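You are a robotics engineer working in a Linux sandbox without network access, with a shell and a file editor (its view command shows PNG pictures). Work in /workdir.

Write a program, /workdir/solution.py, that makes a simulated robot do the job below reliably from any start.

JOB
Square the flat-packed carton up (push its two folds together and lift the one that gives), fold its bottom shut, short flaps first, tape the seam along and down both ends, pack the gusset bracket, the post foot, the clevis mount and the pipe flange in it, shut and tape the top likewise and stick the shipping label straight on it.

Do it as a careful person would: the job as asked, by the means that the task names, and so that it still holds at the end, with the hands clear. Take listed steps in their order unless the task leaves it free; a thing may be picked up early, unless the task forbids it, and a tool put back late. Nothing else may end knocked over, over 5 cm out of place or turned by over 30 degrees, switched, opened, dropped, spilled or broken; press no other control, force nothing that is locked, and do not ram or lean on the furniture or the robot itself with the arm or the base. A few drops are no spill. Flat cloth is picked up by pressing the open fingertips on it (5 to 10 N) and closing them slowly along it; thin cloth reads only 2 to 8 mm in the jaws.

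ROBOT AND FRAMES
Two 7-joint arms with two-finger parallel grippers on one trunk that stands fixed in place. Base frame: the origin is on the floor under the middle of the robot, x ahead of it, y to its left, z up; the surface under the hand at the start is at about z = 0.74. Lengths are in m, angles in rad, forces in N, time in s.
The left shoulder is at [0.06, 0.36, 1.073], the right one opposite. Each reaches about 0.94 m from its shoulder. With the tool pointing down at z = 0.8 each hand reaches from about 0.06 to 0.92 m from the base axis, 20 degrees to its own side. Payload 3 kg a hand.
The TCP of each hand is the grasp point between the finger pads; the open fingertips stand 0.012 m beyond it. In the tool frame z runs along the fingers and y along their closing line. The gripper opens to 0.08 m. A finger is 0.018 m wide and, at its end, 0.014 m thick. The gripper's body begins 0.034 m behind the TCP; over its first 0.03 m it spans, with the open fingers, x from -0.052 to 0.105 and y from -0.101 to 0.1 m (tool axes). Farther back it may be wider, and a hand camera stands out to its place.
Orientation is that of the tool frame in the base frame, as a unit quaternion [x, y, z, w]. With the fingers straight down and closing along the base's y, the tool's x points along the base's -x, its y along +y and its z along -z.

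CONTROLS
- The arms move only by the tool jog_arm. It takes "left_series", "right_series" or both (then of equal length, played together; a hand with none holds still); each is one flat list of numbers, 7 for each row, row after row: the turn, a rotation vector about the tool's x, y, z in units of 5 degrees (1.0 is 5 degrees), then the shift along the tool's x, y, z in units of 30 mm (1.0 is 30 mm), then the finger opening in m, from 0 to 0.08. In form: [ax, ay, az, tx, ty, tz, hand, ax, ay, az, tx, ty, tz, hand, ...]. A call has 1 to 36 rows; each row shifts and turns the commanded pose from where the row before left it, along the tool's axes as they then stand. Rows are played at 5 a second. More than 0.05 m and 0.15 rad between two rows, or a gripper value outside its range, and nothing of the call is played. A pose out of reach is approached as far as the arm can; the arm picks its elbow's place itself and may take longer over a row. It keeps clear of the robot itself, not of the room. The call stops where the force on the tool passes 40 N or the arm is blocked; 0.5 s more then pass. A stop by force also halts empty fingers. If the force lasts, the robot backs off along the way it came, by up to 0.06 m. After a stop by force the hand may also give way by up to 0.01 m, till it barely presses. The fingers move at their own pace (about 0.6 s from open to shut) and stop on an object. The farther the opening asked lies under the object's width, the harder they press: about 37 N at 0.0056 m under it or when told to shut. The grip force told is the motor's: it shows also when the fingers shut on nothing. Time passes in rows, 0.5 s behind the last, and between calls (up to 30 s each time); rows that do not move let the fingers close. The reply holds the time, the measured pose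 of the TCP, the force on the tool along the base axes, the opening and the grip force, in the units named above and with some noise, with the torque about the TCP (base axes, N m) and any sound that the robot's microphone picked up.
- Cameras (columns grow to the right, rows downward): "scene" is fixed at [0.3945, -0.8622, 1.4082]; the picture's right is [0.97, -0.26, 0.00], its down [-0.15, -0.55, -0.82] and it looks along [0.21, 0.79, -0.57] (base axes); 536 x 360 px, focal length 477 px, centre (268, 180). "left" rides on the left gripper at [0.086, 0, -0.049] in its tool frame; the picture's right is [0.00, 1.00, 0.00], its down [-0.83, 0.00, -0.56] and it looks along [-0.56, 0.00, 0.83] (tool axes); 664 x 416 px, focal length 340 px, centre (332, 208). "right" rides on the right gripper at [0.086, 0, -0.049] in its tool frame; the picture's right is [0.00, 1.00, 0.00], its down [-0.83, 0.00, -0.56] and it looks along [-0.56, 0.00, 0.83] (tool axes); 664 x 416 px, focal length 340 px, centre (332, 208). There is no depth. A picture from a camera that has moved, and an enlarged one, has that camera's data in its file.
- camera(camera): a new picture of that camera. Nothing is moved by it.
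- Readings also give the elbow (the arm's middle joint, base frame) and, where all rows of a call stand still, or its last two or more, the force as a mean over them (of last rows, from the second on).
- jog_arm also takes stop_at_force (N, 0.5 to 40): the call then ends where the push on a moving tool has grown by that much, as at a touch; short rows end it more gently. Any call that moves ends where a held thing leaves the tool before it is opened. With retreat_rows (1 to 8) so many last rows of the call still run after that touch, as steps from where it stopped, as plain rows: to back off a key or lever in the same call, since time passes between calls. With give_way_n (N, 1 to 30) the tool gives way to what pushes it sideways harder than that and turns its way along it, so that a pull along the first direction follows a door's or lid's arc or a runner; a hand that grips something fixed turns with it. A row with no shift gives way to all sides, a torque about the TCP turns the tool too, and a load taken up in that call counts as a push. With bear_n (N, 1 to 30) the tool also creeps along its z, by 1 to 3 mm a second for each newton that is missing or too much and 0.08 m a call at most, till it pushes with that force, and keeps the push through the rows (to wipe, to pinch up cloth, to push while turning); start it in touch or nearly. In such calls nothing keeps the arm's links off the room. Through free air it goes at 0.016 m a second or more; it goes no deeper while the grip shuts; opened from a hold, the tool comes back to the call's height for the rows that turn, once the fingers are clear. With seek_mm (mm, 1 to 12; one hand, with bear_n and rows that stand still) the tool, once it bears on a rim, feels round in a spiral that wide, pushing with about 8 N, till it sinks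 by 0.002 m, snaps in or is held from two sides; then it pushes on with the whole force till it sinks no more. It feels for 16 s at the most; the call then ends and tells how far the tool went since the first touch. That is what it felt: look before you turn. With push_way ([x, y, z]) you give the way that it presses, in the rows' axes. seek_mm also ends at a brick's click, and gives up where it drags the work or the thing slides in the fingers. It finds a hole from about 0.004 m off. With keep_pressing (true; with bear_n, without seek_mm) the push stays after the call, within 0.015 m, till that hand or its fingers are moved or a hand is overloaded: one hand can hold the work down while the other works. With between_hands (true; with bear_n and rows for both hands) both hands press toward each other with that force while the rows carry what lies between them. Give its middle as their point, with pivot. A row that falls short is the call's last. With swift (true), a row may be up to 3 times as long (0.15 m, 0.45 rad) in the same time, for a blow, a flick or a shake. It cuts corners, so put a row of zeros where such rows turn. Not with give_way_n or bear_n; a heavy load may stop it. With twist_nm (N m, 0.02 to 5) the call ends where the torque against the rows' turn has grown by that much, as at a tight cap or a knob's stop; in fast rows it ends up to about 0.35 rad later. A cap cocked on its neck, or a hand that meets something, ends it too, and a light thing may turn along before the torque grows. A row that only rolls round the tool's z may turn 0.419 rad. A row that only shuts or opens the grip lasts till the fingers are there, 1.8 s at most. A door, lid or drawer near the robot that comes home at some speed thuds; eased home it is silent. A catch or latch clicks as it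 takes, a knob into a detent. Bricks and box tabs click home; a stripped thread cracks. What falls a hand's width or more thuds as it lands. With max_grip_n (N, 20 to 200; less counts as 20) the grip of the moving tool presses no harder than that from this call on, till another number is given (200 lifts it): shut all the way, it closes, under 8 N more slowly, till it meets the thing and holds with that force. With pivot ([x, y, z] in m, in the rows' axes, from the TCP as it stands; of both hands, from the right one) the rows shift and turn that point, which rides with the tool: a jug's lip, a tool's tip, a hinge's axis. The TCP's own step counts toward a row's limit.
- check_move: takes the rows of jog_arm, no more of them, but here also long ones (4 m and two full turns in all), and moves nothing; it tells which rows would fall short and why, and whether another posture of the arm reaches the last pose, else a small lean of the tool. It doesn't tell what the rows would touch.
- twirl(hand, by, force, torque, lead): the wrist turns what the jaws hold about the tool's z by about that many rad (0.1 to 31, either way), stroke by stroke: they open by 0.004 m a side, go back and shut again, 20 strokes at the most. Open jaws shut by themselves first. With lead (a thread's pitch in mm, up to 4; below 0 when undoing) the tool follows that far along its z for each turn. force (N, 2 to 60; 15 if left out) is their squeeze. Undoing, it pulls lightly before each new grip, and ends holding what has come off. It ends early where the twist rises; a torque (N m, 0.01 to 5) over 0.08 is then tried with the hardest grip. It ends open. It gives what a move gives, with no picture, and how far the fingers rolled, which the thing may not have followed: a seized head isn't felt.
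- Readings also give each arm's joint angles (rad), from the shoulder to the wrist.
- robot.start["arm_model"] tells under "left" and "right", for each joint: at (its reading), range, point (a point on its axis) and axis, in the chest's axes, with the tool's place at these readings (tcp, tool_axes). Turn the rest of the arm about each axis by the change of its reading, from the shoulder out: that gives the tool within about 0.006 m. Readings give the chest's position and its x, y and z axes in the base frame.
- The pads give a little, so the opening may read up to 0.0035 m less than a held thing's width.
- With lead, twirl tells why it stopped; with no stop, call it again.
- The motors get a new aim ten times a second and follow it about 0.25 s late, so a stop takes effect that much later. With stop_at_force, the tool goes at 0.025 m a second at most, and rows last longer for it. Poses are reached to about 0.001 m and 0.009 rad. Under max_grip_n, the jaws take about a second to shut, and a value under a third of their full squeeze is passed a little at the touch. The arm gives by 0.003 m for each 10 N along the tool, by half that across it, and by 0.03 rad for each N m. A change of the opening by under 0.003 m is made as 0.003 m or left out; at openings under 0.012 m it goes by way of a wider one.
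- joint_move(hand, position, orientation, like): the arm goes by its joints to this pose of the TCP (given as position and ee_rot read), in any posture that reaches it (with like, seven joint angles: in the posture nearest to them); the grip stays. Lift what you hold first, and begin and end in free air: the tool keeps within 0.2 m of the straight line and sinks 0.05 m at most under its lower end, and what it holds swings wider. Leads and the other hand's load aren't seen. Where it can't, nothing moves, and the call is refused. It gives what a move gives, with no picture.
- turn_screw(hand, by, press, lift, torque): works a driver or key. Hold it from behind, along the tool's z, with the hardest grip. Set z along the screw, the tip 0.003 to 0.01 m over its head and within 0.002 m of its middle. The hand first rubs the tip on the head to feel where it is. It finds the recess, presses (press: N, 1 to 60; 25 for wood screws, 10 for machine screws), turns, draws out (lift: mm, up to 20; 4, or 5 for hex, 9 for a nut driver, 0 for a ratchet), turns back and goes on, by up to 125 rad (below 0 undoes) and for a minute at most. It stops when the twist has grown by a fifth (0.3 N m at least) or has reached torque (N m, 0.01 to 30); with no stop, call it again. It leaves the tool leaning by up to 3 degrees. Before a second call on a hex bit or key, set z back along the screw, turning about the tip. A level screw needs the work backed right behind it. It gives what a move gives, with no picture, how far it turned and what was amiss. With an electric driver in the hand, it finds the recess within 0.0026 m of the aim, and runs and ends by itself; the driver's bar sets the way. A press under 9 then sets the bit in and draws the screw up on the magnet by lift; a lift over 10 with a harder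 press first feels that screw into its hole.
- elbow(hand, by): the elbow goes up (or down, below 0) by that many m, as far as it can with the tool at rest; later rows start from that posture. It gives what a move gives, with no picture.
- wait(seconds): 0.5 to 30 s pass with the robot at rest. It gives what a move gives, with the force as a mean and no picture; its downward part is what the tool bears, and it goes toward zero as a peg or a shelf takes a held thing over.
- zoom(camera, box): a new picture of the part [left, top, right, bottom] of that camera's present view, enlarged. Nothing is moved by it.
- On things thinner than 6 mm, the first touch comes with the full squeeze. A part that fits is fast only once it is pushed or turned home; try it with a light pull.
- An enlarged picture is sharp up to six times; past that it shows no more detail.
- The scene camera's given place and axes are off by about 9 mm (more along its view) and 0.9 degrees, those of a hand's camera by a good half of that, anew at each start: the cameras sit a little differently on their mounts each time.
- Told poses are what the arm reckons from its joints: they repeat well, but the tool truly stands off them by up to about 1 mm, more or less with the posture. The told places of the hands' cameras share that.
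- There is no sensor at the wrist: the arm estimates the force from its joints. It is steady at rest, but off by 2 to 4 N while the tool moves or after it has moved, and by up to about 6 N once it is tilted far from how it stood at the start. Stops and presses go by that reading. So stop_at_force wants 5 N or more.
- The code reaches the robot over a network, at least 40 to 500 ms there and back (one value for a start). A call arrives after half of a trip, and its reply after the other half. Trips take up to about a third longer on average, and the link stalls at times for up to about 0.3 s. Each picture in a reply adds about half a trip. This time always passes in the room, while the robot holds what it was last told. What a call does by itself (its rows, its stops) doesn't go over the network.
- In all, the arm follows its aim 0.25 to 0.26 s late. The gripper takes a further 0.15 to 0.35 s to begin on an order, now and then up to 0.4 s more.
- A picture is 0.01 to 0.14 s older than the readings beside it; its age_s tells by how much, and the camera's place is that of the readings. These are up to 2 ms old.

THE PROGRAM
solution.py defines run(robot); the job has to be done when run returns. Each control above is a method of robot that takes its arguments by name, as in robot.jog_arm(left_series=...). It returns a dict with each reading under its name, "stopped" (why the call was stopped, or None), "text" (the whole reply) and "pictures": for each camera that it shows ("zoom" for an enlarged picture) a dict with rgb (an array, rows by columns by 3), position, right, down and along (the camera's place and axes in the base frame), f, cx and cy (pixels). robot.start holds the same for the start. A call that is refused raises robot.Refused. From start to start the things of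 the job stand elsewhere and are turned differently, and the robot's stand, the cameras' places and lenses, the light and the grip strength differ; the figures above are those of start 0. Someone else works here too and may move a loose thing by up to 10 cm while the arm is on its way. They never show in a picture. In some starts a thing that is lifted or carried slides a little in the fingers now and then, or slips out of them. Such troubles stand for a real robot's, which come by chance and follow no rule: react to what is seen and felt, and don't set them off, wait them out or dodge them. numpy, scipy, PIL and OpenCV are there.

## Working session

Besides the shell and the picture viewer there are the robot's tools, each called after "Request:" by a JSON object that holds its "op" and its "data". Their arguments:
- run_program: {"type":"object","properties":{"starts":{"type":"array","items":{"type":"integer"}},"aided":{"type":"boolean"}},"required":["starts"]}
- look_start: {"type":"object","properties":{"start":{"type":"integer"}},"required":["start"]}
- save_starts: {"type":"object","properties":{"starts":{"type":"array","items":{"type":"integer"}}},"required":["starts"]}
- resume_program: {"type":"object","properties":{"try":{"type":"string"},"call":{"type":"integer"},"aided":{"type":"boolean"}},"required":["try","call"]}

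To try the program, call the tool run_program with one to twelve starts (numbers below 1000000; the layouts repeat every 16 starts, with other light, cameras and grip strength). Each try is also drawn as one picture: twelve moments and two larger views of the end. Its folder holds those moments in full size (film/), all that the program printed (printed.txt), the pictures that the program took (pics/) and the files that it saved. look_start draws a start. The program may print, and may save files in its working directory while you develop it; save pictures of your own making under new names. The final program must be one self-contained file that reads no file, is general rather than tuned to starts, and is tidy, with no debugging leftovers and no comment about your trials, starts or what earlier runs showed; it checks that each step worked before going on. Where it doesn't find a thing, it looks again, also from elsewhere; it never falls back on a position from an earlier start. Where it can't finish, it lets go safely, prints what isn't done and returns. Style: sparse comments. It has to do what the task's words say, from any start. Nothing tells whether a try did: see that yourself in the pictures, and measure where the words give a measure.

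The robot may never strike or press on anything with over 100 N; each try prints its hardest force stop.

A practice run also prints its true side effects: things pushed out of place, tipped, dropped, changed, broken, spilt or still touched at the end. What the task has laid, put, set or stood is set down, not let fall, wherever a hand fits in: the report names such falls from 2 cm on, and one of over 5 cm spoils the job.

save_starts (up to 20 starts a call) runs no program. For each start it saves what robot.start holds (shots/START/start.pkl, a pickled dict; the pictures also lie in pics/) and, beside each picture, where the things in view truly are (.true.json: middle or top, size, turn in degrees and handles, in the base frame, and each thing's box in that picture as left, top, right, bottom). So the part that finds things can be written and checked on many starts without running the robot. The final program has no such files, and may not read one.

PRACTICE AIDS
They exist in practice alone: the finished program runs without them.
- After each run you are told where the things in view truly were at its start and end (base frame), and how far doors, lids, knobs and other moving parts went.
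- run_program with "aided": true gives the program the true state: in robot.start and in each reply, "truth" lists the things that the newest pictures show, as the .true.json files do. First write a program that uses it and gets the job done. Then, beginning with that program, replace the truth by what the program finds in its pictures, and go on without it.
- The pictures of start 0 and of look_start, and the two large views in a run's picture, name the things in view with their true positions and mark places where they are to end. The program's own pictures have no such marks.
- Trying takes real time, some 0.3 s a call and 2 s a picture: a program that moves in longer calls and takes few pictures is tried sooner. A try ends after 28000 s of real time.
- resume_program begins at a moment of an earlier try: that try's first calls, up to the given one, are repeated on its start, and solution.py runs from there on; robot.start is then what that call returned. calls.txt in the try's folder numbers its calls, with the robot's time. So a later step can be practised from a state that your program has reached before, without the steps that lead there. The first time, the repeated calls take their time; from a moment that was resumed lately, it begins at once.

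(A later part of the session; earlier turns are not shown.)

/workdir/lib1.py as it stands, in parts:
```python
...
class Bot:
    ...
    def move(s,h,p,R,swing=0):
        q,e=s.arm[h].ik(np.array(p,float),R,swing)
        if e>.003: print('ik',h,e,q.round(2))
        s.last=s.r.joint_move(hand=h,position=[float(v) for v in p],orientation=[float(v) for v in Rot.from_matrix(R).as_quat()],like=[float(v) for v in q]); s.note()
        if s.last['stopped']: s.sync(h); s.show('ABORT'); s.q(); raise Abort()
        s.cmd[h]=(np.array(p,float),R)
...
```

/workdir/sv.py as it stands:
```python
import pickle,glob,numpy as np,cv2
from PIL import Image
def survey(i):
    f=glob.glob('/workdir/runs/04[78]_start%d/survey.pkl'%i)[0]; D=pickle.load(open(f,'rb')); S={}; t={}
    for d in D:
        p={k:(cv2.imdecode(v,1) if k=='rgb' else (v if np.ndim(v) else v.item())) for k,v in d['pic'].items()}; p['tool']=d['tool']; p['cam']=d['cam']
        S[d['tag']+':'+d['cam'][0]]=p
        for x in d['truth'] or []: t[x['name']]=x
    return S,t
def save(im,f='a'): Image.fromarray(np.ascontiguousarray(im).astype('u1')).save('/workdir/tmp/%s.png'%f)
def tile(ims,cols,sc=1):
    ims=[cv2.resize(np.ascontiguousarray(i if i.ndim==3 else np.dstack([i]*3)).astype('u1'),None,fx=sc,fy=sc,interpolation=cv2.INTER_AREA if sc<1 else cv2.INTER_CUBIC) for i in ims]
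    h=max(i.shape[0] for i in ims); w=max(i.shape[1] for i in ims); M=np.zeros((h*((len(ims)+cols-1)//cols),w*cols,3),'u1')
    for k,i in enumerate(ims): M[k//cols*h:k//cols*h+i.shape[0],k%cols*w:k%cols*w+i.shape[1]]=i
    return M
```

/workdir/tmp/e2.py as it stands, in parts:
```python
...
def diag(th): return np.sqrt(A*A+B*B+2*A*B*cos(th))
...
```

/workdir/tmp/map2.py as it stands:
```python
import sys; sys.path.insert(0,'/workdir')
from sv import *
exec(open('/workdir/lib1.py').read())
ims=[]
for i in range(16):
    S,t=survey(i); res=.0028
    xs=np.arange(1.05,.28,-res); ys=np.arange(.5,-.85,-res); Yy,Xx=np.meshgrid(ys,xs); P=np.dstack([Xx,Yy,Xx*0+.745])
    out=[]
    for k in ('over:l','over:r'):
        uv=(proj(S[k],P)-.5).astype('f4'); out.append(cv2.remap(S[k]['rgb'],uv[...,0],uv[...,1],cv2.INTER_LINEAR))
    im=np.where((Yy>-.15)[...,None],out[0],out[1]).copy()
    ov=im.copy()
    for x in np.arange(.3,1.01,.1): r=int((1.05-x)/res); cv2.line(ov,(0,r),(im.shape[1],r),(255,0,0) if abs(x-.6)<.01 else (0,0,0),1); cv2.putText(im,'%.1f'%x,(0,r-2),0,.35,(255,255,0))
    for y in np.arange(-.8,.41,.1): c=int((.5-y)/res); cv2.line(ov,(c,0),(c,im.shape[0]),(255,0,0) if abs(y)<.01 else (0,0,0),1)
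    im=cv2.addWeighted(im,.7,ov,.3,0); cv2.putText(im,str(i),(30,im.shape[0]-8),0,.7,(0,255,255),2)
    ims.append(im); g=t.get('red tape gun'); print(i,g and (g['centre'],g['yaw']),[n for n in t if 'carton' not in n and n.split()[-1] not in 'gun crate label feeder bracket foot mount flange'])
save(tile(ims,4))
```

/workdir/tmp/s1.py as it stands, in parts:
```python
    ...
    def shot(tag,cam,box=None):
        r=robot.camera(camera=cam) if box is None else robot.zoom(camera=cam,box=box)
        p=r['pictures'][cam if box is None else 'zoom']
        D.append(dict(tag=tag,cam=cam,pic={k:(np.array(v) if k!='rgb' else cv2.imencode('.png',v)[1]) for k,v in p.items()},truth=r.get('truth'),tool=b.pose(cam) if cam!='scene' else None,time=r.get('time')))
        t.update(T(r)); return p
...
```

View /workdir/tmp/a.png

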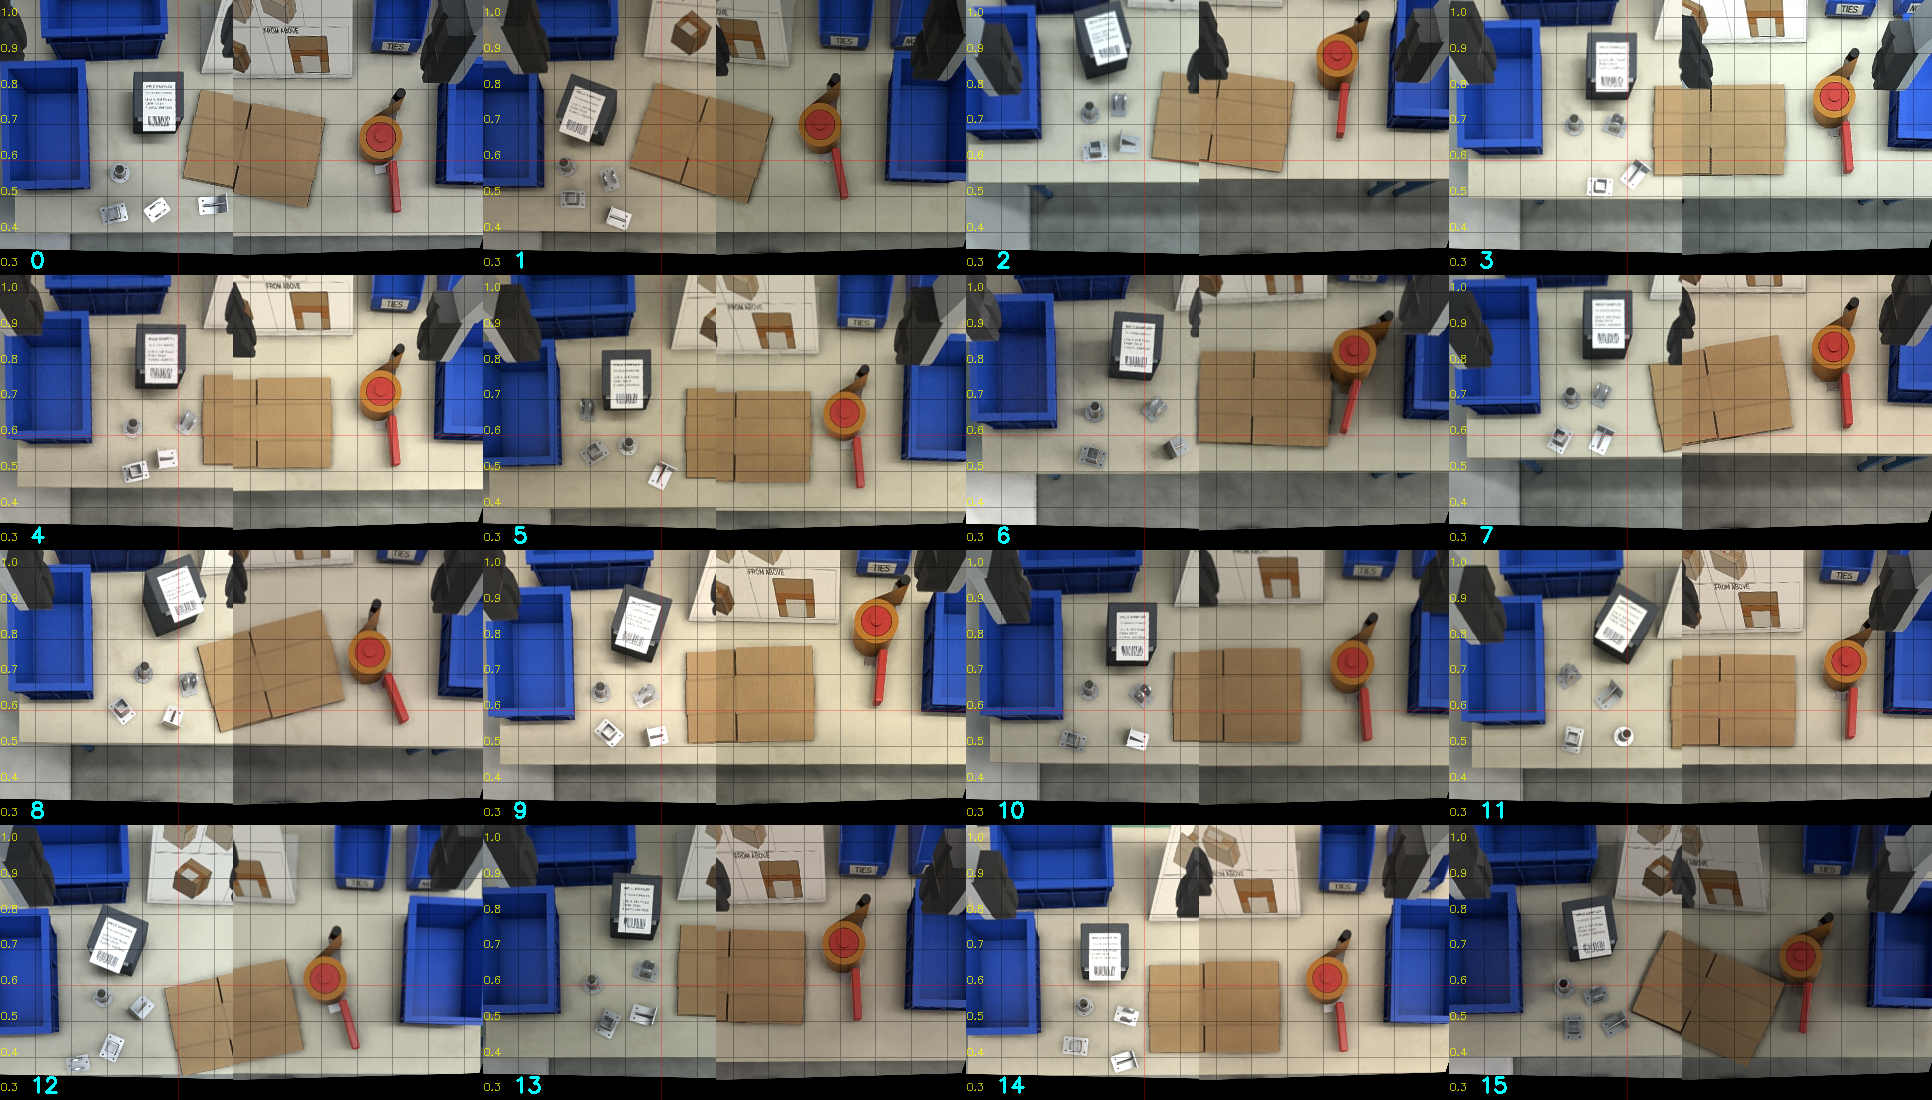

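```bash
cd /workdir
cat > tmp/c4.py <<'E'
import sys; sys.path.insert(0,'/workdir')
from sv import *
ims=[]
for i in (1,6,15,9):
    S,t=survey(i)
    for k in ('c0:l','h clevis mount:l' if i!=9 else 'overz1:l'):
        im=S[k]['rgb']; f=cv2.GaussianBlur(im.astype('f4'),(0,0),.8)+6; w=np.log(f[...,0]/f[...,2]); 
        h,e=np.histogram(w,np.arange(-.2,.45,.01)); w0=e[np.argmax(h)]; print(i,k,w0)
        ims+= [im,cv2.applyColorMap(np.clip((w-w0+.25)*255/1.0,0,255).astype('u1'),cv2.COLORMAP_TURBO)[...,::-1]]
save(tile(ims,4,.72))
E
python3 tmp/c4.py
```

```text
1 c0:l 0.21000000000000035
1 h clevis mount:l 0.21000000000000035
6 c0:l 0.13000000000000028
6 h clevis mount:l 0.13000000000000028
15 c0:l 0.1500000000000003
15 h clevis mount:l 0.1500000000000003
9 c0:l 0.19000000000000034
9 overz1:l 0.19000000000000034
```

View /workdir/tmp/a.png

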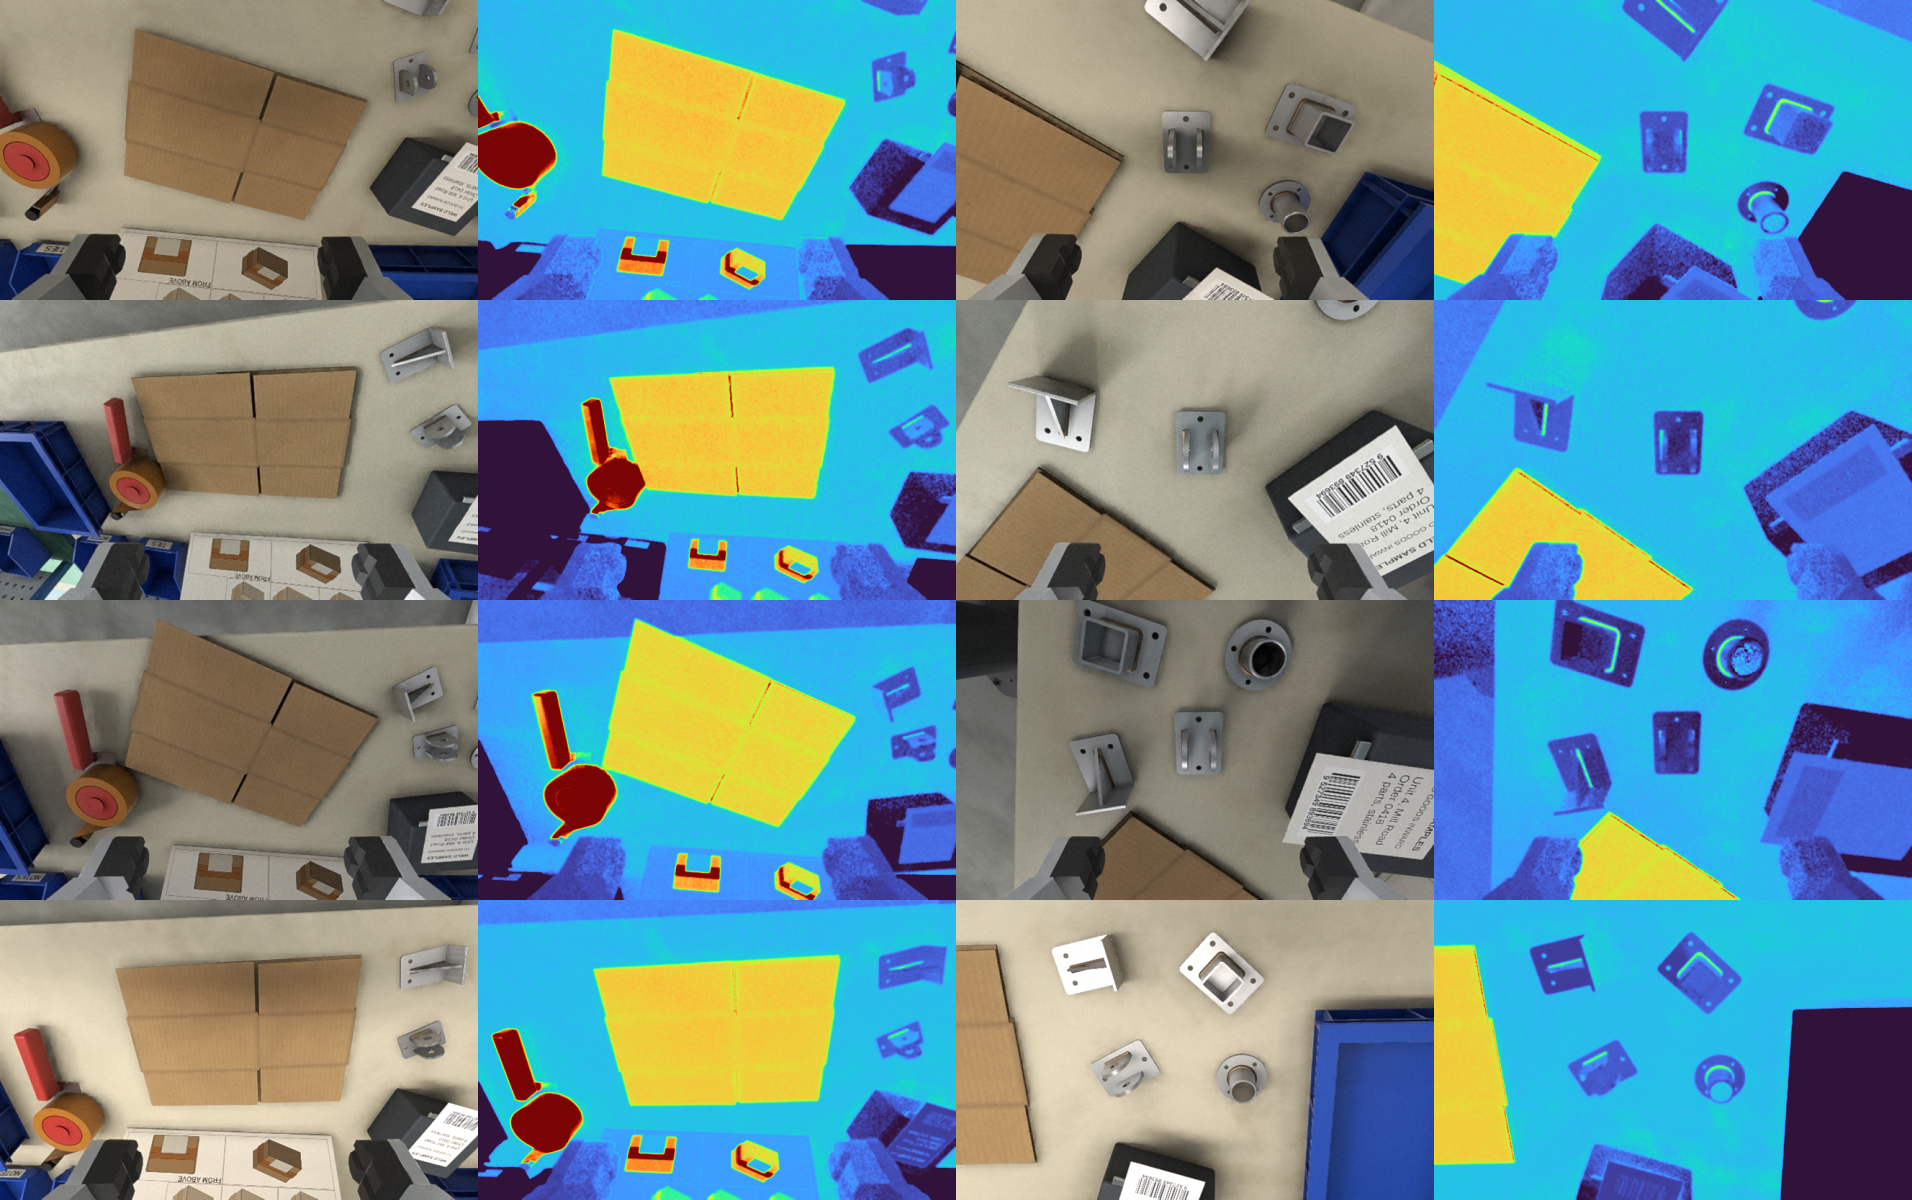

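```bash
mkdir -p /workdir/src; cd /workdir; cat > src/10_base.py <<'E'
"""Squares up a flat-packed carton, tapes its bottom, packs four parts, tapes its top and labels it."""
import itertools
import re

import cv2
import numpy as np
from scipy.spatial.transform import Rotation

X, Y, Z = np.eye(3)
HANDS = ('left', 'right')
SIDE = {'left': 1, 'right': -1}
TABLE = .74


class Trouble(Exception):
    """A step did not come out as it should."""


# ---------------------------------------------------------------- geometry (angles in degrees)

def vec(*values):
    return np.array(values, float)


def unit(v):
    return np.asarray(v, float) / np.linalg.norm(v)


def sin(angle):
    return np.sin(np.radians(angle))


def cos(angle):
    return np.cos(np.radians(angle))


def heading(v):
    return np.degrees(np.arctan2(v[1], v[0]))


def wrap(angle, period=360):
    return (angle + period / 2) % period - period / 2


def rot(axis, angle):
    k = np.cross(np.eye(3), axis)
    return np.eye(3) + sin(angle) * k + (1 - cos(angle)) * k @ k


def frame(z, y):
    z = unit(z)
    y = unit(y - z * np.dot(y, z))
    return np.column_stack([np.cross(y, z), y, z])


def down(yaw=0):
    """Fingers straight down; at yaw 0 they close along y and the camera is on the robot's side."""
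    return rot(Z, yaw) @ np.diag([-1., 1, -1])


def at_height(p, z):
    return vec(p[0], p[1], z)


def block(xs, ys, zs):
    return np.array(list(itertools.product(xs, ys, zs)), float)


def cylinder(x, y, radius, zs):
    return np.array([(x + radius * cos(a), y + radius * sin(a), z) for a in range(0, 360, 15) for z in zs])


def placed(solids, x, y, yaw):
    turn = rot(Z, yaw).T
    return [solid @ turn + (x, y, TABLE) for solid in solids]
E
cat > src/20_vision.py <<'E'


# ---------------------------------------------------------------- pictures and outline fitting

class Camera:
    """What is learned about a camera: its mounting error and its colour of the bare table."""

    def __init__(self):
        self.mount = np.zeros(6)
        self.tint = None


class Picture:
    def __init__(self, shot, camera):
        self.camera = camera
        self.rgb = shot['rgb']
        self.focal, self.centre = shot['f'], vec(shot['cx'], shot['cy']) - .5
        self.told = vec(*shot['position']), np.column_stack([shot['right'], shot['down'], shot['along']])
        log = np.log(cv2.GaussianBlur(self.rgb.astype('f4'), (0, 0), .8) + 6)
        warm, red = log[..., 0] - log[..., 2], log[..., 0] - log[..., 1]
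        if camera.tint is None:
            camera.tint = self.table_tint(warm, red, log[..., 1])
        self.light, self.warm, self.red = log[..., 1], warm - camera.tint[0], red - camera.tint[1]

    def table_tint(self, warm, red, light):
        """The commonest colour among the light, slightly warm pixels."""
        pale = (light > np.percentile(light, 60)) & (warm > -.15) & (warm < .45)
        count, bins = np.histogram(warm[pale], np.arange(-.15, .46, .01))
        table = pale & (abs(warm - bins[np.convolve(count, [1, 2, 3, 2, 1], 'same').argmax()] - .005) < .03)
        return float(np.median(warm[table])), float(np.median(red[table]))

    def pose(self):
        (position, axes), mount = self.told, self.camera.mount
        return position + axes @ mount[:3], axes @ Rotation.from_rotvec(mount[3:]).as_matrix()

    def project(self, points):
        position, axes = self.pose()
        local = (points - position) @ axes
        return self.centre + self.focal * local[..., :2] / np.maximum(local[..., 2:], .01)

    def on_level(self, pixels, z):
        position, axes = self.pose()
        flat = (np.asarray(pixels, float) - self.centre) / self.focal
        rays = flat @ axes[:, :2].T + axes[:, 2]
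        return position + rays * (z - position[2]) / np.minimum(rays[..., 2:], -1e-3)

    def shows(self, pixels, margin=3):
        height, width = self.light.shape
        u, v = pixels[..., 0], pixels[..., 1]
        aside, below = np.moveaxis((pixels - self.centre) / self.focal, -1, 0)
        fingers = (below > .36) & (abs(aside) > .22) & (abs(aside) < .85)
        return (u > margin) & (u < width - margin) & (v > margin) & (v < height - margin) & ~fingers

    def sample(self, image, pixels):
        grid = np.atleast_2d(np.moveaxis(pixels, -1, 0)[0]).shape
        where = np.ascontiguousarray(pixels.reshape(*grid, 2), 'f4')
        values = cv2.remap(image, where, None, cv2.INTER_LINEAR, borderMode=cv2.BORDER_REPLICATE)
        return values.reshape(pixels.shape[:-1])

    def card(self):
        return ramp(self.warm, .05, .5) * ramp(self.red, .62, .45)

    def metal(self):
        return ramp(self.warm, -.02, -.14) * ramp(self.warm, -.7, -.5)

    def scarlet(self):
        return ramp(self.red - .55 * self.warm, .05, .3) * ramp(self.red, .2, .5)


def ramp(values, zero, one):
    return np.clip((values - zero) / (one - zero), 0, 1)


def outline(picture, solids, spacing=4):
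    """Points on the joint silhouette of convex solids: vertex pairs, shares between them, outward normals."""
    pixels = picture.project(np.vstack(solids))
    starts = np.cumsum([0] + [len(solid) for solid in solids])
    hulls = [a + cv2.convexHull(pixels[a:b].astype('f4'), returnPoints=False)[:, 0] for a, b in zip(starts, starts[1:])]
    first, second = np.concatenate(hulls), np.concatenate([np.roll(hull, -1) for hull in hulls])
    sides = pixels[second] - pixels[first]
    lengths = np.linalg.norm(sides, axis=1) + 1e-9
    normals = np.column_stack([sides[:, 1], -sides[:, 0]]) / lengths[:, None]
    counts = np.diff(np.round(np.r_[0, np.cumsum(np.minimum(lengths, 900))] / spacing)).astype(int)
    side = np.repeat(np.arange(len(first)), counts)
    share = np.concatenate([(np.arange(n) + .5) / max(n, 1) for n in counts])
    points = pixels[first[side]] + sides[side] * share[:, None]
    beyond = (points + .02 * normals[side]) @ normals.T - np.sum(pixels[first] * normals, axis=1)
    cover = np.maximum.reduceat(beyond, np.cumsum([0] + [len(hull) for hull in hulls[:-1]]), axis=1)
    keep = (cover > 0).all(axis=1) & picture.shows(points)
    return first[side[keep]], second[side[keep]], share[keep, None], normals[side[keep]]


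def find_edges(picture, image, points, normals, reach):
    """Along each normal, how far off the image steps down, and by how much."""
    steps = np.arange(-reach - 3, reach + 3.1, .5)
    profile = picture.sample(image, points[:, None] + normals[:, None] * steps[:, None])
    kernel = np.float32([[1, 1, 1, 1, .8, .5, 0, -.5, -.8, -1, -1, -1, -1]]) / 5.3
    drop = cv2.filter2D(profile, -1, kernel)
    best = 6 + (drop * np.exp(-.3 * (steps / reach) ** 2))[:, 6:-6].argmax(axis=1)
    before, peak, after = (drop[np.arange(len(best)), best + k] for k in (-1, 0, 1))
    fine = np.clip((after - before) / np.maximum(4 * peak - 2 * before - 2 * after, 1e-6), -.5, .5)
    return steps[best] + .5 * fine, peak


def fit(shape, guess, spread, pictures, colour, reaches=(12, 8, 5, 3, 3), cameras=()):
    """Fits shape(*values) to the outlines in the pictures, and with it the mounts of the given cameras.

    Gives the values and the share of the outline that was found where they put it."""
    size = len(guess)
    prior = np.concatenate([guess] + [np.zeros(6) for _ in cameras])
    spread = np.concatenate([spread] + [[.004] * 3 + [.007] * 3 for _ in cameras])
    values = np.concatenate([guess] + [camera.mount for camera in cameras]).astype(float)
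    images = [colour(picture) for picture in pictures]
    free = np.flatnonzero(spread)

    def positions(values, marks):
        for k, camera in enumerate(cameras):
            camera.mount = values[size + 6 * k:size + 6 * k + 6]
        corners = np.vstack(shape(*values[:size]))
        return [picture.project(corners[a] + (corners[b] - corners[a]) * share)
                for picture, (a, b, share, _) in zip(pictures, marks)]

    def across(values, marks):
        return np.concatenate([np.sum(p * mark[3], axis=1) for p, mark in zip(positions(values, marks), marks)])

    found = 0.
    for reach in reaches:
        marks = [outline(picture, shape(*values[:size])) for picture in pictures]
        edges = [find_edges(picture, image, points, mark[3], reach) for picture, image, points, mark
                 in zip(pictures, images, positions(values, marks), marks) if len(points)]
        if not edges:
            return values[:size], 0.
        miss, strength = np.hstack(edges)
        now = across(values, marks)
        slopes = np.column_stack([across(values + np.eye(len(values))[k] * spread[k] / 100, marks) - now
                                  for k in free]) * 100
        change = np.zeros(len(free))
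        for scale in (reach / 2, reach / 3, reach / 4, reach / 4):
            weight = ramp(strength, .15, .5) / (1 + ((miss - slopes @ change) / scale) ** 2) ** 2 / scale ** 2 / 4
            weighted = slopes.T * weight
            change = np.linalg.solve(weighted @ slopes + np.eye(len(free)),
                                     weighted @ miss - (values - prior)[free] / spread[free])
        values[free] += change * spread[free]
        found = np.mean((strength > .25) & (abs(miss - slopes @ change) < 1.5))
        positions(values, marks)
    return values[:size], found


def patches(image, least):
    """The pixel outlines of the image's bright patches, largest first."""
    mask = cv2.morphologyEx((image > .5).astype('u1'), cv2.MORPH_OPEN, np.ones((3, 3)))
    contours = cv2.findContours(mask, cv2.RETR_EXTERNAL, cv2.CHAIN_APPROX_NONE)[0]
    return [c[:, 0] for c in sorted(contours, key=cv2.contourArea, reverse=True) if cv2.contourArea(c) >= least]
E
cat > tmp/v2.py <<'E'
import sys; sys.path.insert(0,'/workdir')
from sv import *
import time
for f in ('10_base','20_vision'): exec(open('/workdir/src/%s.py'%f).read())
LONG,SHORT=.21,.15
def tube(corner,BOARD=.0036,inset=.003,hl=.0505,hs=.047,fl=.076,fs=.076,A=.21,B=.15):
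    d=vec(cos(corner),sin(corner),0); out=[]
    for mid,along,L,h,f in ((-A/2*X,-d,B,hs,fs),(A/2*X,d,B,hs,fs),(-B/2*d,X,A,hl,fl),(B/2*d,-X,A,hl,fl)):
        M=np.array([along,np.cross(along,Z),Z])
        out.append(block((-L/2,L/2),(0,BOARD),(-h,h))@M+mid)
        out.append(block((-L/2+inset,L/2-inset),(0,BOARD),(-h-f,h+f))@M+mid)
    return out
def flat(x,y,yaw,corner=2,*k):
    e1=vec(cos(yaw),sin(yaw),0); M=np.array([e1,Z,np.cross(e1,Z)]); B=.15
    return [s@M+vec(x,y,TABLE+.0036+B/2*sin(corner))+e1*(B/2*cos(corner)-B/2) for s in tube(corner,*k)]
def draw(p,solids,col=(255,0,255),im=None,sc=1):
    im=cv2.resize(p.rgb,None,fx=sc,fy=sc,interpolation=cv2.INTER_CUBIC) if im is None else im; a,b,s,n=outline(p,solids); V=np.vstack(solids)
    for u,v in (p.project(V[a]+(V[b]-V[a])*s)+.5)*sc-.5: cv2.circle(im,(int(round(u)),int(round(v))),1 if sc>1 else 0,col,-1)
    return im
if __name__=='__main__':
  for i in range(16):
    S,t=survey(i); cams={'l':Camera(),'r':Camera()}
    P={k:Picture(v,cams[k[-1]]) for k,v in S.items() if k[-1]!='s' and k[0] in 'oc'}
    f=t['flat-packed carton']; c=vec(*f['centre'])+rot(Z,f['yaw'])@vec(.075,0,0)
    pics=[P[k] for k in P if k[0]=='c']; t0=time.time()
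    v,q=fit(flat,[c[0]+.004,c[1]-.003,f['yaw']+1,2,.0036,.003,.0505,.047,.076,.076,.21],[.02,.02,5,0,0,.003,0,0,.003,.003,0],pics,Picture.card,(14,10,6,4,3,3,3),list(cams.values()))
    print(i,((v[:2]-c[:2])*1000).round(1),round(v[2]-f['yaw'],2),(v[5:]*1000).round(1),round(q,2),[np.r_[k.mount[:3]*1000,np.degrees(k.mount[3:])].round(1) for k in cams.values()],np.round([k.tint for k in cams.values()],2).ravel(),round(time.time()-t0,1))
    if i==8: save(tile([draw(p,flat(*v),sc=2) for p in pics[:4]],2,.75))
E
python3 tmp/v2.py
```

```text
0 [0.2 0.8] 0.16 [  3.7  50.5  47.   75.4  74.7 210. ] 0.98 [array([-6.7, -1.8,  6.5, -0.1, -0.2,  0. ]), array([-3.5,  2.5,  7.3, -0.6,  0.1,  0.1])] [ 0.05 -0.01  0.07  0.  ] 0.1
1 [-0.5  0.6] -0.31 [  3.5  50.5  47.   75.3  75.4 210. ] 0.96 [array([ 5.5, -3.3, -0.8, -0.3,  0.4, -0.4]), array([ 2.3, -1.1,  3.5,  0. ,  0. ,  0.4])] [0.22 0.06 0.15 0.01] 0.1
2 [-2.3  1.2] -0.29 [  3.6  50.5  47.   75.1  74.9 210. ] 0.98 [array([-0.7,  3.5, -4.6, -0.4, -0.1, -0. ]), array([ 4.2, -1.9, -4.1, -0. ,  0.5, -0. ])] [ 0.04 -0.03  0.14  0.02] 0.1
3 [0.4 0.2] -0.57 [  3.7  50.5  47.   75.4  75.1 210. ] 0.99 [array([ 0. ,  3.7,  3.9, -0. , -0.1,  0.1]), array([ 2. ,  2. , -6.5, -0.2,  0.8,  0.6])] [ 0.11  0.01  0.05 -0.03] 0.1
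4 [0.9 0.9] -0.08 [  3.7  50.5  47.   75.3  75.  210. ] 0.99 [array([-2. , -3.2, -1.2,  0.3, -0.2, -0.3]), array([-0.6,  1.4, -7. , -0.3, -0.1,  0.3])] [0.18 0.05 0.18 0.04] 0.1
5 [0.7 0.5] 0.15 [  3.6  50.5  47.   75.2  75.1 210. ] 0.98 [array([ 1.8,  0.8,  0.2, -0.3,  0.5,  0.7]), array([-6.5,  3.7,  3.3, -0.7,  0.4,  0.2])] [0.22 0.05 0.2  0.04] 0.1
6 [0.8 1. ] 0.07 [  3.2  50.5  47.   74.9  74.1 210. ] 0.91 [array([-4.2, -1.5,  6.6, -0.1, -0.2, -0. ]), array([-0.5, -5.4,  9.8,  0.1, -0.1, -0.1])] [0.13 0.02 0.15 0.02] 0.1
7 [0.3 0.5] 0.53 [  3.6  50.5  47.   75.2  75.2 210. ] 0.99 [array([-2.7,  3.2,  1.4, -0.6, -0.3,  0.2]), array([ 0.6, -2.8,  4.1,  0.1,  0.4, -0.2])] [ 0.1  -0.    0.2   0.06] 0.1
8 [-0.9  0.1] -0.86 [  3.8  50.5  47.   75.1  75.2 210. ] 0.98 [array([ 0.7, -8.2, -6.1,  0.2, -0.3,  0.1]), array([ 0.4, -5.3,  2.3,  0.1,  0.2, -0.4])] [0.15 0.03 0.17 0.06] 0.1
9 [0.  0.6] -0.03 [  3.6  50.5  47.   75.4  75.3 210. ] 0.98 [array([-3.1, -2.5,  5.5,  0.1, -0.1,  0.3]), array([-4. , -6.8, 11.9, -0. ,  0.2,  0.3])] [0.2  0.06 0.22 0.05] 0.1
10 [-0.9 -0. ] -0.31 [  3.4  50.5  47.   75.2  75.4 210. ] 0.98 [array([ 4.1, -5.4, -4.8, -0.3,  0.5, -0.1]), array([ 5.2, -3.6, 10.7, -0.2,  0.3,  0.4])] [0.14 0.03 0.18 0.04] 0.1
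11 [ 0.9 -0.5] 0.69 [  3.6  50.5  47.   75.3  75.  210. ] 0.98 [array([ 1.2,  6.3,  3.3, -0.3,  0.6, -0.2]), array([-2.7, -1.9, -2.3, -0.2, -0.1, -0.4])] [0.17 0.03 0.19 0.06] 0.1
12 [-0.5  1. ] -0.37 [  3.7  50.5  47.   75.3  74.7 210. ] 0.99 [array([ 1.8,  0.5, -0.8,  0.1, -0.1,  0.3]), array([-1.8, -3.9,  3.9,  0.3, -0. , -0.4])] [ 0.06 -0.01  0.1   0.01] 0.1
13 [-0.6  1.3] -0.49 [  3.7  50.5  47.   75.2  75.1 210. ] 0.98 [array([ 3.9, -4.6,  5.1, -0.4,  0.2,  0.2]), array([ 1.1,  6.2, 10.4, -0.3,  0.4,  0.6])] [ 0.1  -0.    0.18  0.06] 0.1
14 [0.4 0.5] 0.11 [  3.6  50.5  47.   75.3  74.6 210. ] 0.98 [array([-3.8,  3.8, -7.6, -0.2, -0.3, -0.1]), array([-2.9, -2.2, -3.9, -0.1,  0. ,  0.4])] [0.17 0.04 0.21 0.07] 0.1
15 [-0.  -0.3] -0.68 [  3.4  50.5  47.   75.4  74.9 210. ] 0.93 [array([-3.9, -1.3,  1.6,  0.3, -0.3,  0.3]), array([-2.6,  0.3,  0.2, -0.3,  0.1,  0.3])] [0.15 0.03 0.15 0.03] 0.1
```

```bash
cd /workdir; cat > tmp/v3.py <<'E'
exec(open('/workdir/tmp/v2.py').read().split("if __name__")[0])
from scipy.optimize import least_squares
def true_flat(t):
    f=t['flat-packed carton']; N={'':(-.075,0),' back wall':(.0749,0),' left wall':(-.105,0),' right wall':(.105,0),' back top flap':(.0749,.0888),' back bottom flap':(.0749,-.0888),' front top flap':(-.075,.0888),' front bottom flap':(-.075,-.0888),' left top flap':(-.105,.0852),' left bottom flap':(-.105,-.0852),' right top flap':(.105,.0852),' right bottom flap':(.105,-.0852)}
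    def r(v): return np.concatenate([(rot(Z,v[2])[:2,:2]@N[n]+v[:2]-t['flat-packed carton'+n]['centre'][:2]) for n in N if 'flat-packed carton'+n in t])
    s=least_squares(r,[*f['centre'][:2],f['yaw']],x_scale=[1,1,100]); return s.x
if __name__=='__main__':
 for keys in (('c0','c1','c2'),('c0','c1','c2','over'),('c0','c1','over'),('c0','c1','c2','over','g0','g1','l0','side')):
  E=[]
  for i in range(16):
    S,t=survey(i); cams={'l':Camera(),'r':Camera()}
    P={k:Picture(v,cams[k[-1]]) for k,v in S.items() if k[-1]!='s' and k[:-2] in ('over',)+keys}
    c=true_flat(t)
    pics=[P[k] for k in P if k[:-2] in keys]
    v,q=fit(flat,[c[0]+.004,c[1]-.003,c[2]+1,2,.0036,.0036,.0505,.047,.0753,.075,.21],[.02,.02,5,0,0,0,0,0,.003,.003,0],pics,Picture.card,(14,10,6,4,3,3,3),list(cams.values()))
    E.append(np.r_[(v[:2]-c[:2])*1000,v[2]-c[2],v[8:10]*1000,q,cams['l'].mount[:3]*1000,np.degrees(cams['l'].mount[3:]),cams['r'].mount[:3]*1000,np.degrees(cams['r'].mount[3:])])
  np.set_printoptions(suppress=True,linewidth=200); print(keys); print(np.mean(E,0).round(2)); print(np.std(E,0).round(2)); print(np.array(E)[:,2].round(1))
E
python3 tmp/v3.py
```

```text
('c0', 'c1', 'c2')
[-0.05  0.51 -0.14 75.25 74.97  0.97 -0.48 -0.63  0.54 -0.12 -0.02  0.07 -0.62 -1.16  2.74 -0.14  0.21  0.11]
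[0.64 0.46 0.26 0.14 0.34 0.02 3.38 3.85 4.44 0.25 0.31 0.26 3.04 3.49 6.09 0.23 0.24 0.33]
[ 0.1 -0.5  0.  -0.6 -0.1 -0.3 -0.   0.  -0.6 -0.3 -0.3  0.3  0.1 -0.1  0.1 -0.2]
('c0', 'c1', 'c2', 'over')
[-0.05  0.41 -0.09 75.21 74.86  0.97  0.   -0.75  0.61 -0.13 -0.08  0.01 -0.85 -0.88  2.75 -0.1   0.24  0.05]
[0.63 0.51 0.07 0.13 0.31 0.02 2.97 3.98 4.42 0.23 0.36 0.33 3.07 3.6  6.06 0.24 0.31 0.33]
[-0.1 -0.1  0.  -0.2 -0.2 -0.2 -0.1 -0.1 -0.2 -0.1 -0.1  0.   0.1 -0.1 -0.1 -0.1]
('c0', 'c1', 'over')
[-0.13  0.33 -0.13 75.22 74.79  0.96  0.32 -0.73  0.55 -0.12 -0.11  0.02 -0.46 -0.71  2.51 -0.06  0.19  0.05]
[0.7  0.59 0.08 0.15 0.3  0.02 2.92 4.   4.47 0.23 0.36 0.33 3.16 3.54 6.01 0.23 0.31 0.34]
[-0.2 -0.1  0.  -0.2 -0.2 -0.2 -0.2 -0.2 -0.2 -0.1 -0.1  0.   0.  -0.1 -0.2 -0.2]
('c0', 'c1', 'c2', 'over', 'g0', 'g1', 'l0', 'side')
[-0.17  0.28 -0.09 75.3  74.89  0.97 -0.25 -0.85  0.5  -0.13 -0.07  0.02  0.1  -0.6   2.51 -0.05  0.13  0.04]
[0.61 0.48 0.05 0.11 0.25 0.02 2.92 4.14 4.46 0.25 0.37 0.33 3.28 3.7  6.02 0.25 0.31 0.35]
[-0.1 -0.1 -0.  -0.2 -0.2 -0.2 -0.1 -0.1 -0.1 -0.1 -0.1 -0.   0.  -0.1 -0.1 -0.1]
```

```bash
cd /workdir; cat > tmp/v4.py <<'E'
exec(open('/workdir/tmp/v3.py').read().split("if __name__=='__main__':\n for keys")[0])
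def prep(i):
    S,t=survey(i); cams={'l':Camera(),'r':Camera()}
    P={k:Picture(v,cams[k[-1]]) for k,v in S.items() if k[-1]!='s'}
    c=true_flat(t)
    fit(lambda x,y,a:flat(x,y,a,2,.0036,.0036,.0505,.047,.0752,.075),c,[.02,.02,5],[P[k] for k in P if k[:-2] in('over','c0','c1')],Picture.card,(14,10,6,4,3,3),list(cams.values()))
    return P,t
def plate(l,w,h=.004,c=.002): return np.vstack([block((-l/2,l/2),(c-w/2,w/2-c),(0,h)),block((c-l/2,l/2-c),(-w/2,w/2),(0,h))])
def lug(y): return np.array([(.014*cos(a),y+d,z) for a,z in [(a,.024+.014*sin(a)) for a in range(0,181,30)]+[(0,0),(180,0)] for d in (-.002,.002)])
PARTS={'gusset bracket':[plate(.06,.048,.003),block((-.03,-.027),(-.024,.024),(0,.038)),np.array([(x,y,z) for x,z in((-.027,0),(.02,0),(-.027,.034)) for y in(-.0015,.0015)])],
'post foot':[plate(.07,.05),block((-.014,.014),(-.014,.014),(0,.038))],
'clevis mount':[plate(.064,.044),lug(-.012),lug(.012)],
'pipe flange':[cylinder(0,0,.027,(0,.004)),cylinder(0,0,.0133,(0,.036))]}
def crop(p,c,im,sc,r=.06):
    u,v=(p.project(vec(*c))*sc).astype(int); h=int(r*p.focal/np.linalg.norm(vec(*c)-p.pose()[0])*sc)
    return cv2.resize(cv2.getRectSubPix(im,(2*h,2*h),(float(u),float(v))),(320,320),interpolation=cv2.INTER_AREA)
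if __name__=='__main__':
    ims=[]
    for n in PARTS:
        for i,k in ((8,'h '+n+':l'),(8,'sidez:l'),(4,'overz1:l'),(7,'h '+n+':l'),(14,'h post foot:l'),(11,'h clevis mount:l')):
            P,t=prep(i); p=P[k]; c=t[n]['centre']
            ims.append(crop(p,c,draw(p,placed(PARTS[n],c[0],c[1],t[n]['yaw']),sc=4),4,.05))
    save(tile(ims,6))
E
python3 tmp/v4.py
```

```text
(no output)
```

View /workdir/tmp/a.png

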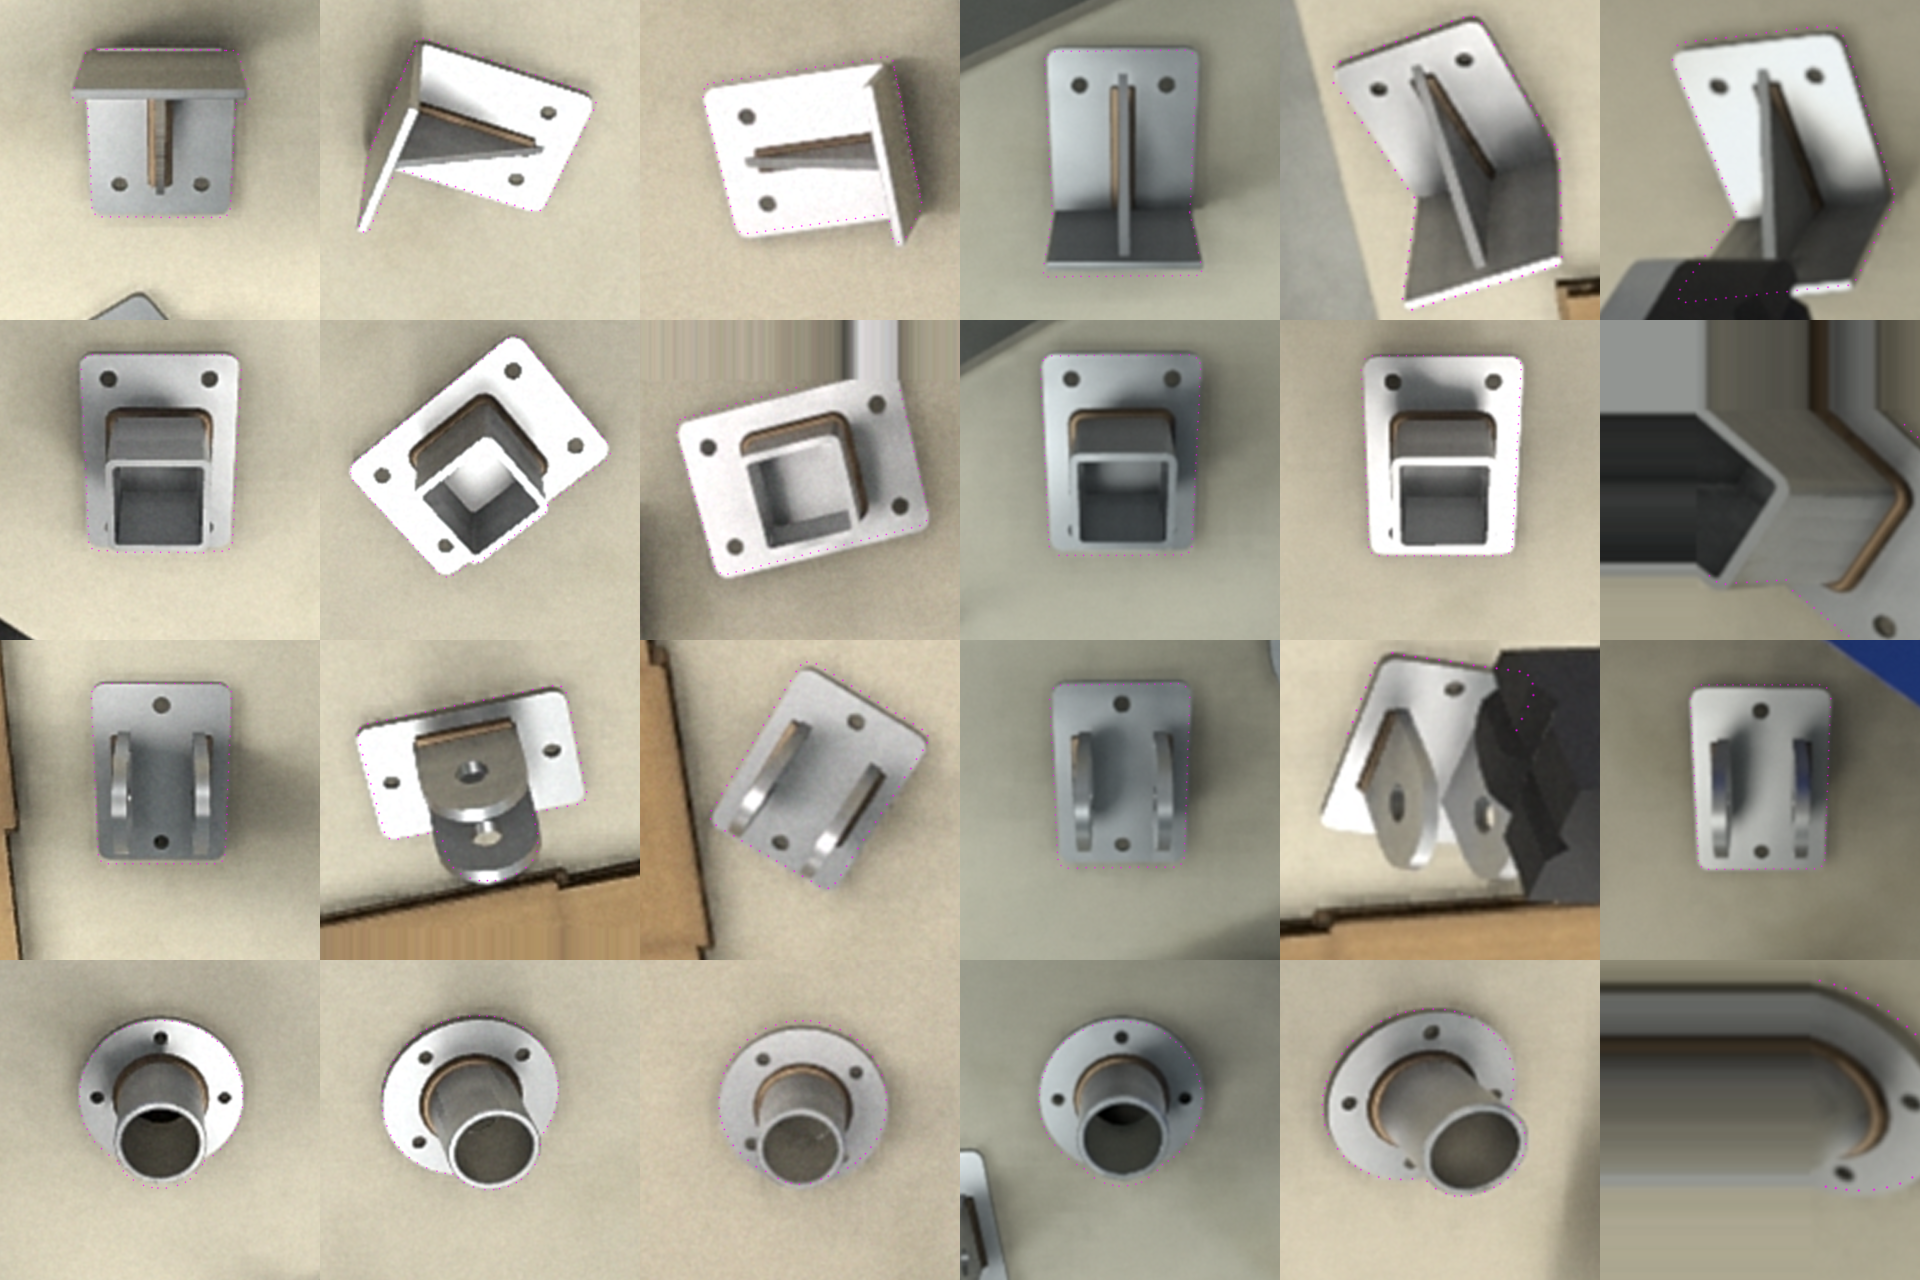

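```bash
cd /workdir; cat > tmp/v5.py <<'E'
exec(open('/workdir/tmp/v4.py').read().split("if __name__=='__main__':\n    ims")[0])
def gun(x,y,a,hx=.04,hy=.006,r=.037,hz=.058,x0=-.15,x1=-.03,y0=-.028,y1=-.006,z0=.012,z1=.046): return placed([cylinder(hx,hy,r,(hz-.001,hz)),block((x0,x1),(y0,y1),(z0,z1))],x,y,a)
def label(x,y,a,z=.075,l=.114,w=.076): return placed([block((-l/2,l/2),(-w/2,w/2),(z-.0002,z))],x,y,a)
def feeder(x,y,a): return placed([block((-.033,.085),(-.06,.06),(0,.074))],x,y,a)
if __name__=='__main__':
    ims=[]
    for i,k in ((8,'g0:r'),(8,'g1:r'),(6,'g0:r'),(14,'g1:r')):
        P,t=prep(i); p=P[k]; g=t['red tape gun']; c=g['centre']; print(g)
        ims.append(crop(p,c,draw(p,gun(c[0],c[1],g['yaw']),(0,255,0),sc=3),3,.17))
        ims.append(crop(p,c,np.dstack([(p.scarlet()*255).astype('u1')]*3),1,.17))
    for i,k in ((8,'l0:l'),(11,'l0:l'),(15,'l0:l'),(1,'side:l')):
        P,t=prep(i); p=P[k]; g=t['shipping label']; c=g['centre']
        im=draw(p,label(c[0],c[1],g['yaw']+90),sc=3); ims.append(crop(p,c,draw(p,feeder(c[0],c[1],g['yaw']+90),(0,255,0),im,3),3,.12))
        ims.append(crop(p,c,cv2.applyColorMap(np.clip((p.warm+.4)*400,0,255).astype('u1'),cv2.COLORMAP_TURBO)[...,::-1].copy(),1,.12))
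    save(tile(ims,4,1.4))
E
sed -i 's/(320,320)/(480,480)/' tmp/v4.py; sed -i 's/tile(ims,4,1.4)/tile(ims,4,.85)/' tmp/v5.py; python3 tmp/v5.py
```

```text
{'name': 'red tape gun', 'centre': [0.694, -0.546, 0.769], 'size': [0.307, 0.125, 0.058], 'yaw': 23.0, 'tilt': 0, 'foot_top_z': [0.74, 0.798], 'handles': [[0.614, -0.598, 0.769]]}
{'name': 'red tape gun', 'centre': [0.694, -0.546, 0.769], 'size': [0.307, 0.125, 0.058], 'yaw': 23.0, 'tilt': 0, 'foot_top_z': [0.74, 0.798], 'handles': [[0.614, -0.598, 0.769]]}
{'name': 'red tape gun', 'centre': [0.748, -0.575, 0.769], 'size': [0.307, 0.125, 0.058], 'yaw': -15.0, 'tilt': 0, 'foot_top_z': [0.74, 0.798], 'handles': [[0.653, -0.567, 0.769]]}
{'name': 'red tape gun', 'centre': [0.564, -0.523, 0.769], 'size': [0.307, 0.125, 0.058], 'yaw': 5.0, 'tilt': 0, 'foot_top_z': [0.74, 0.798], 'handles': [[0.472, -0.548, 0.769]]}
```

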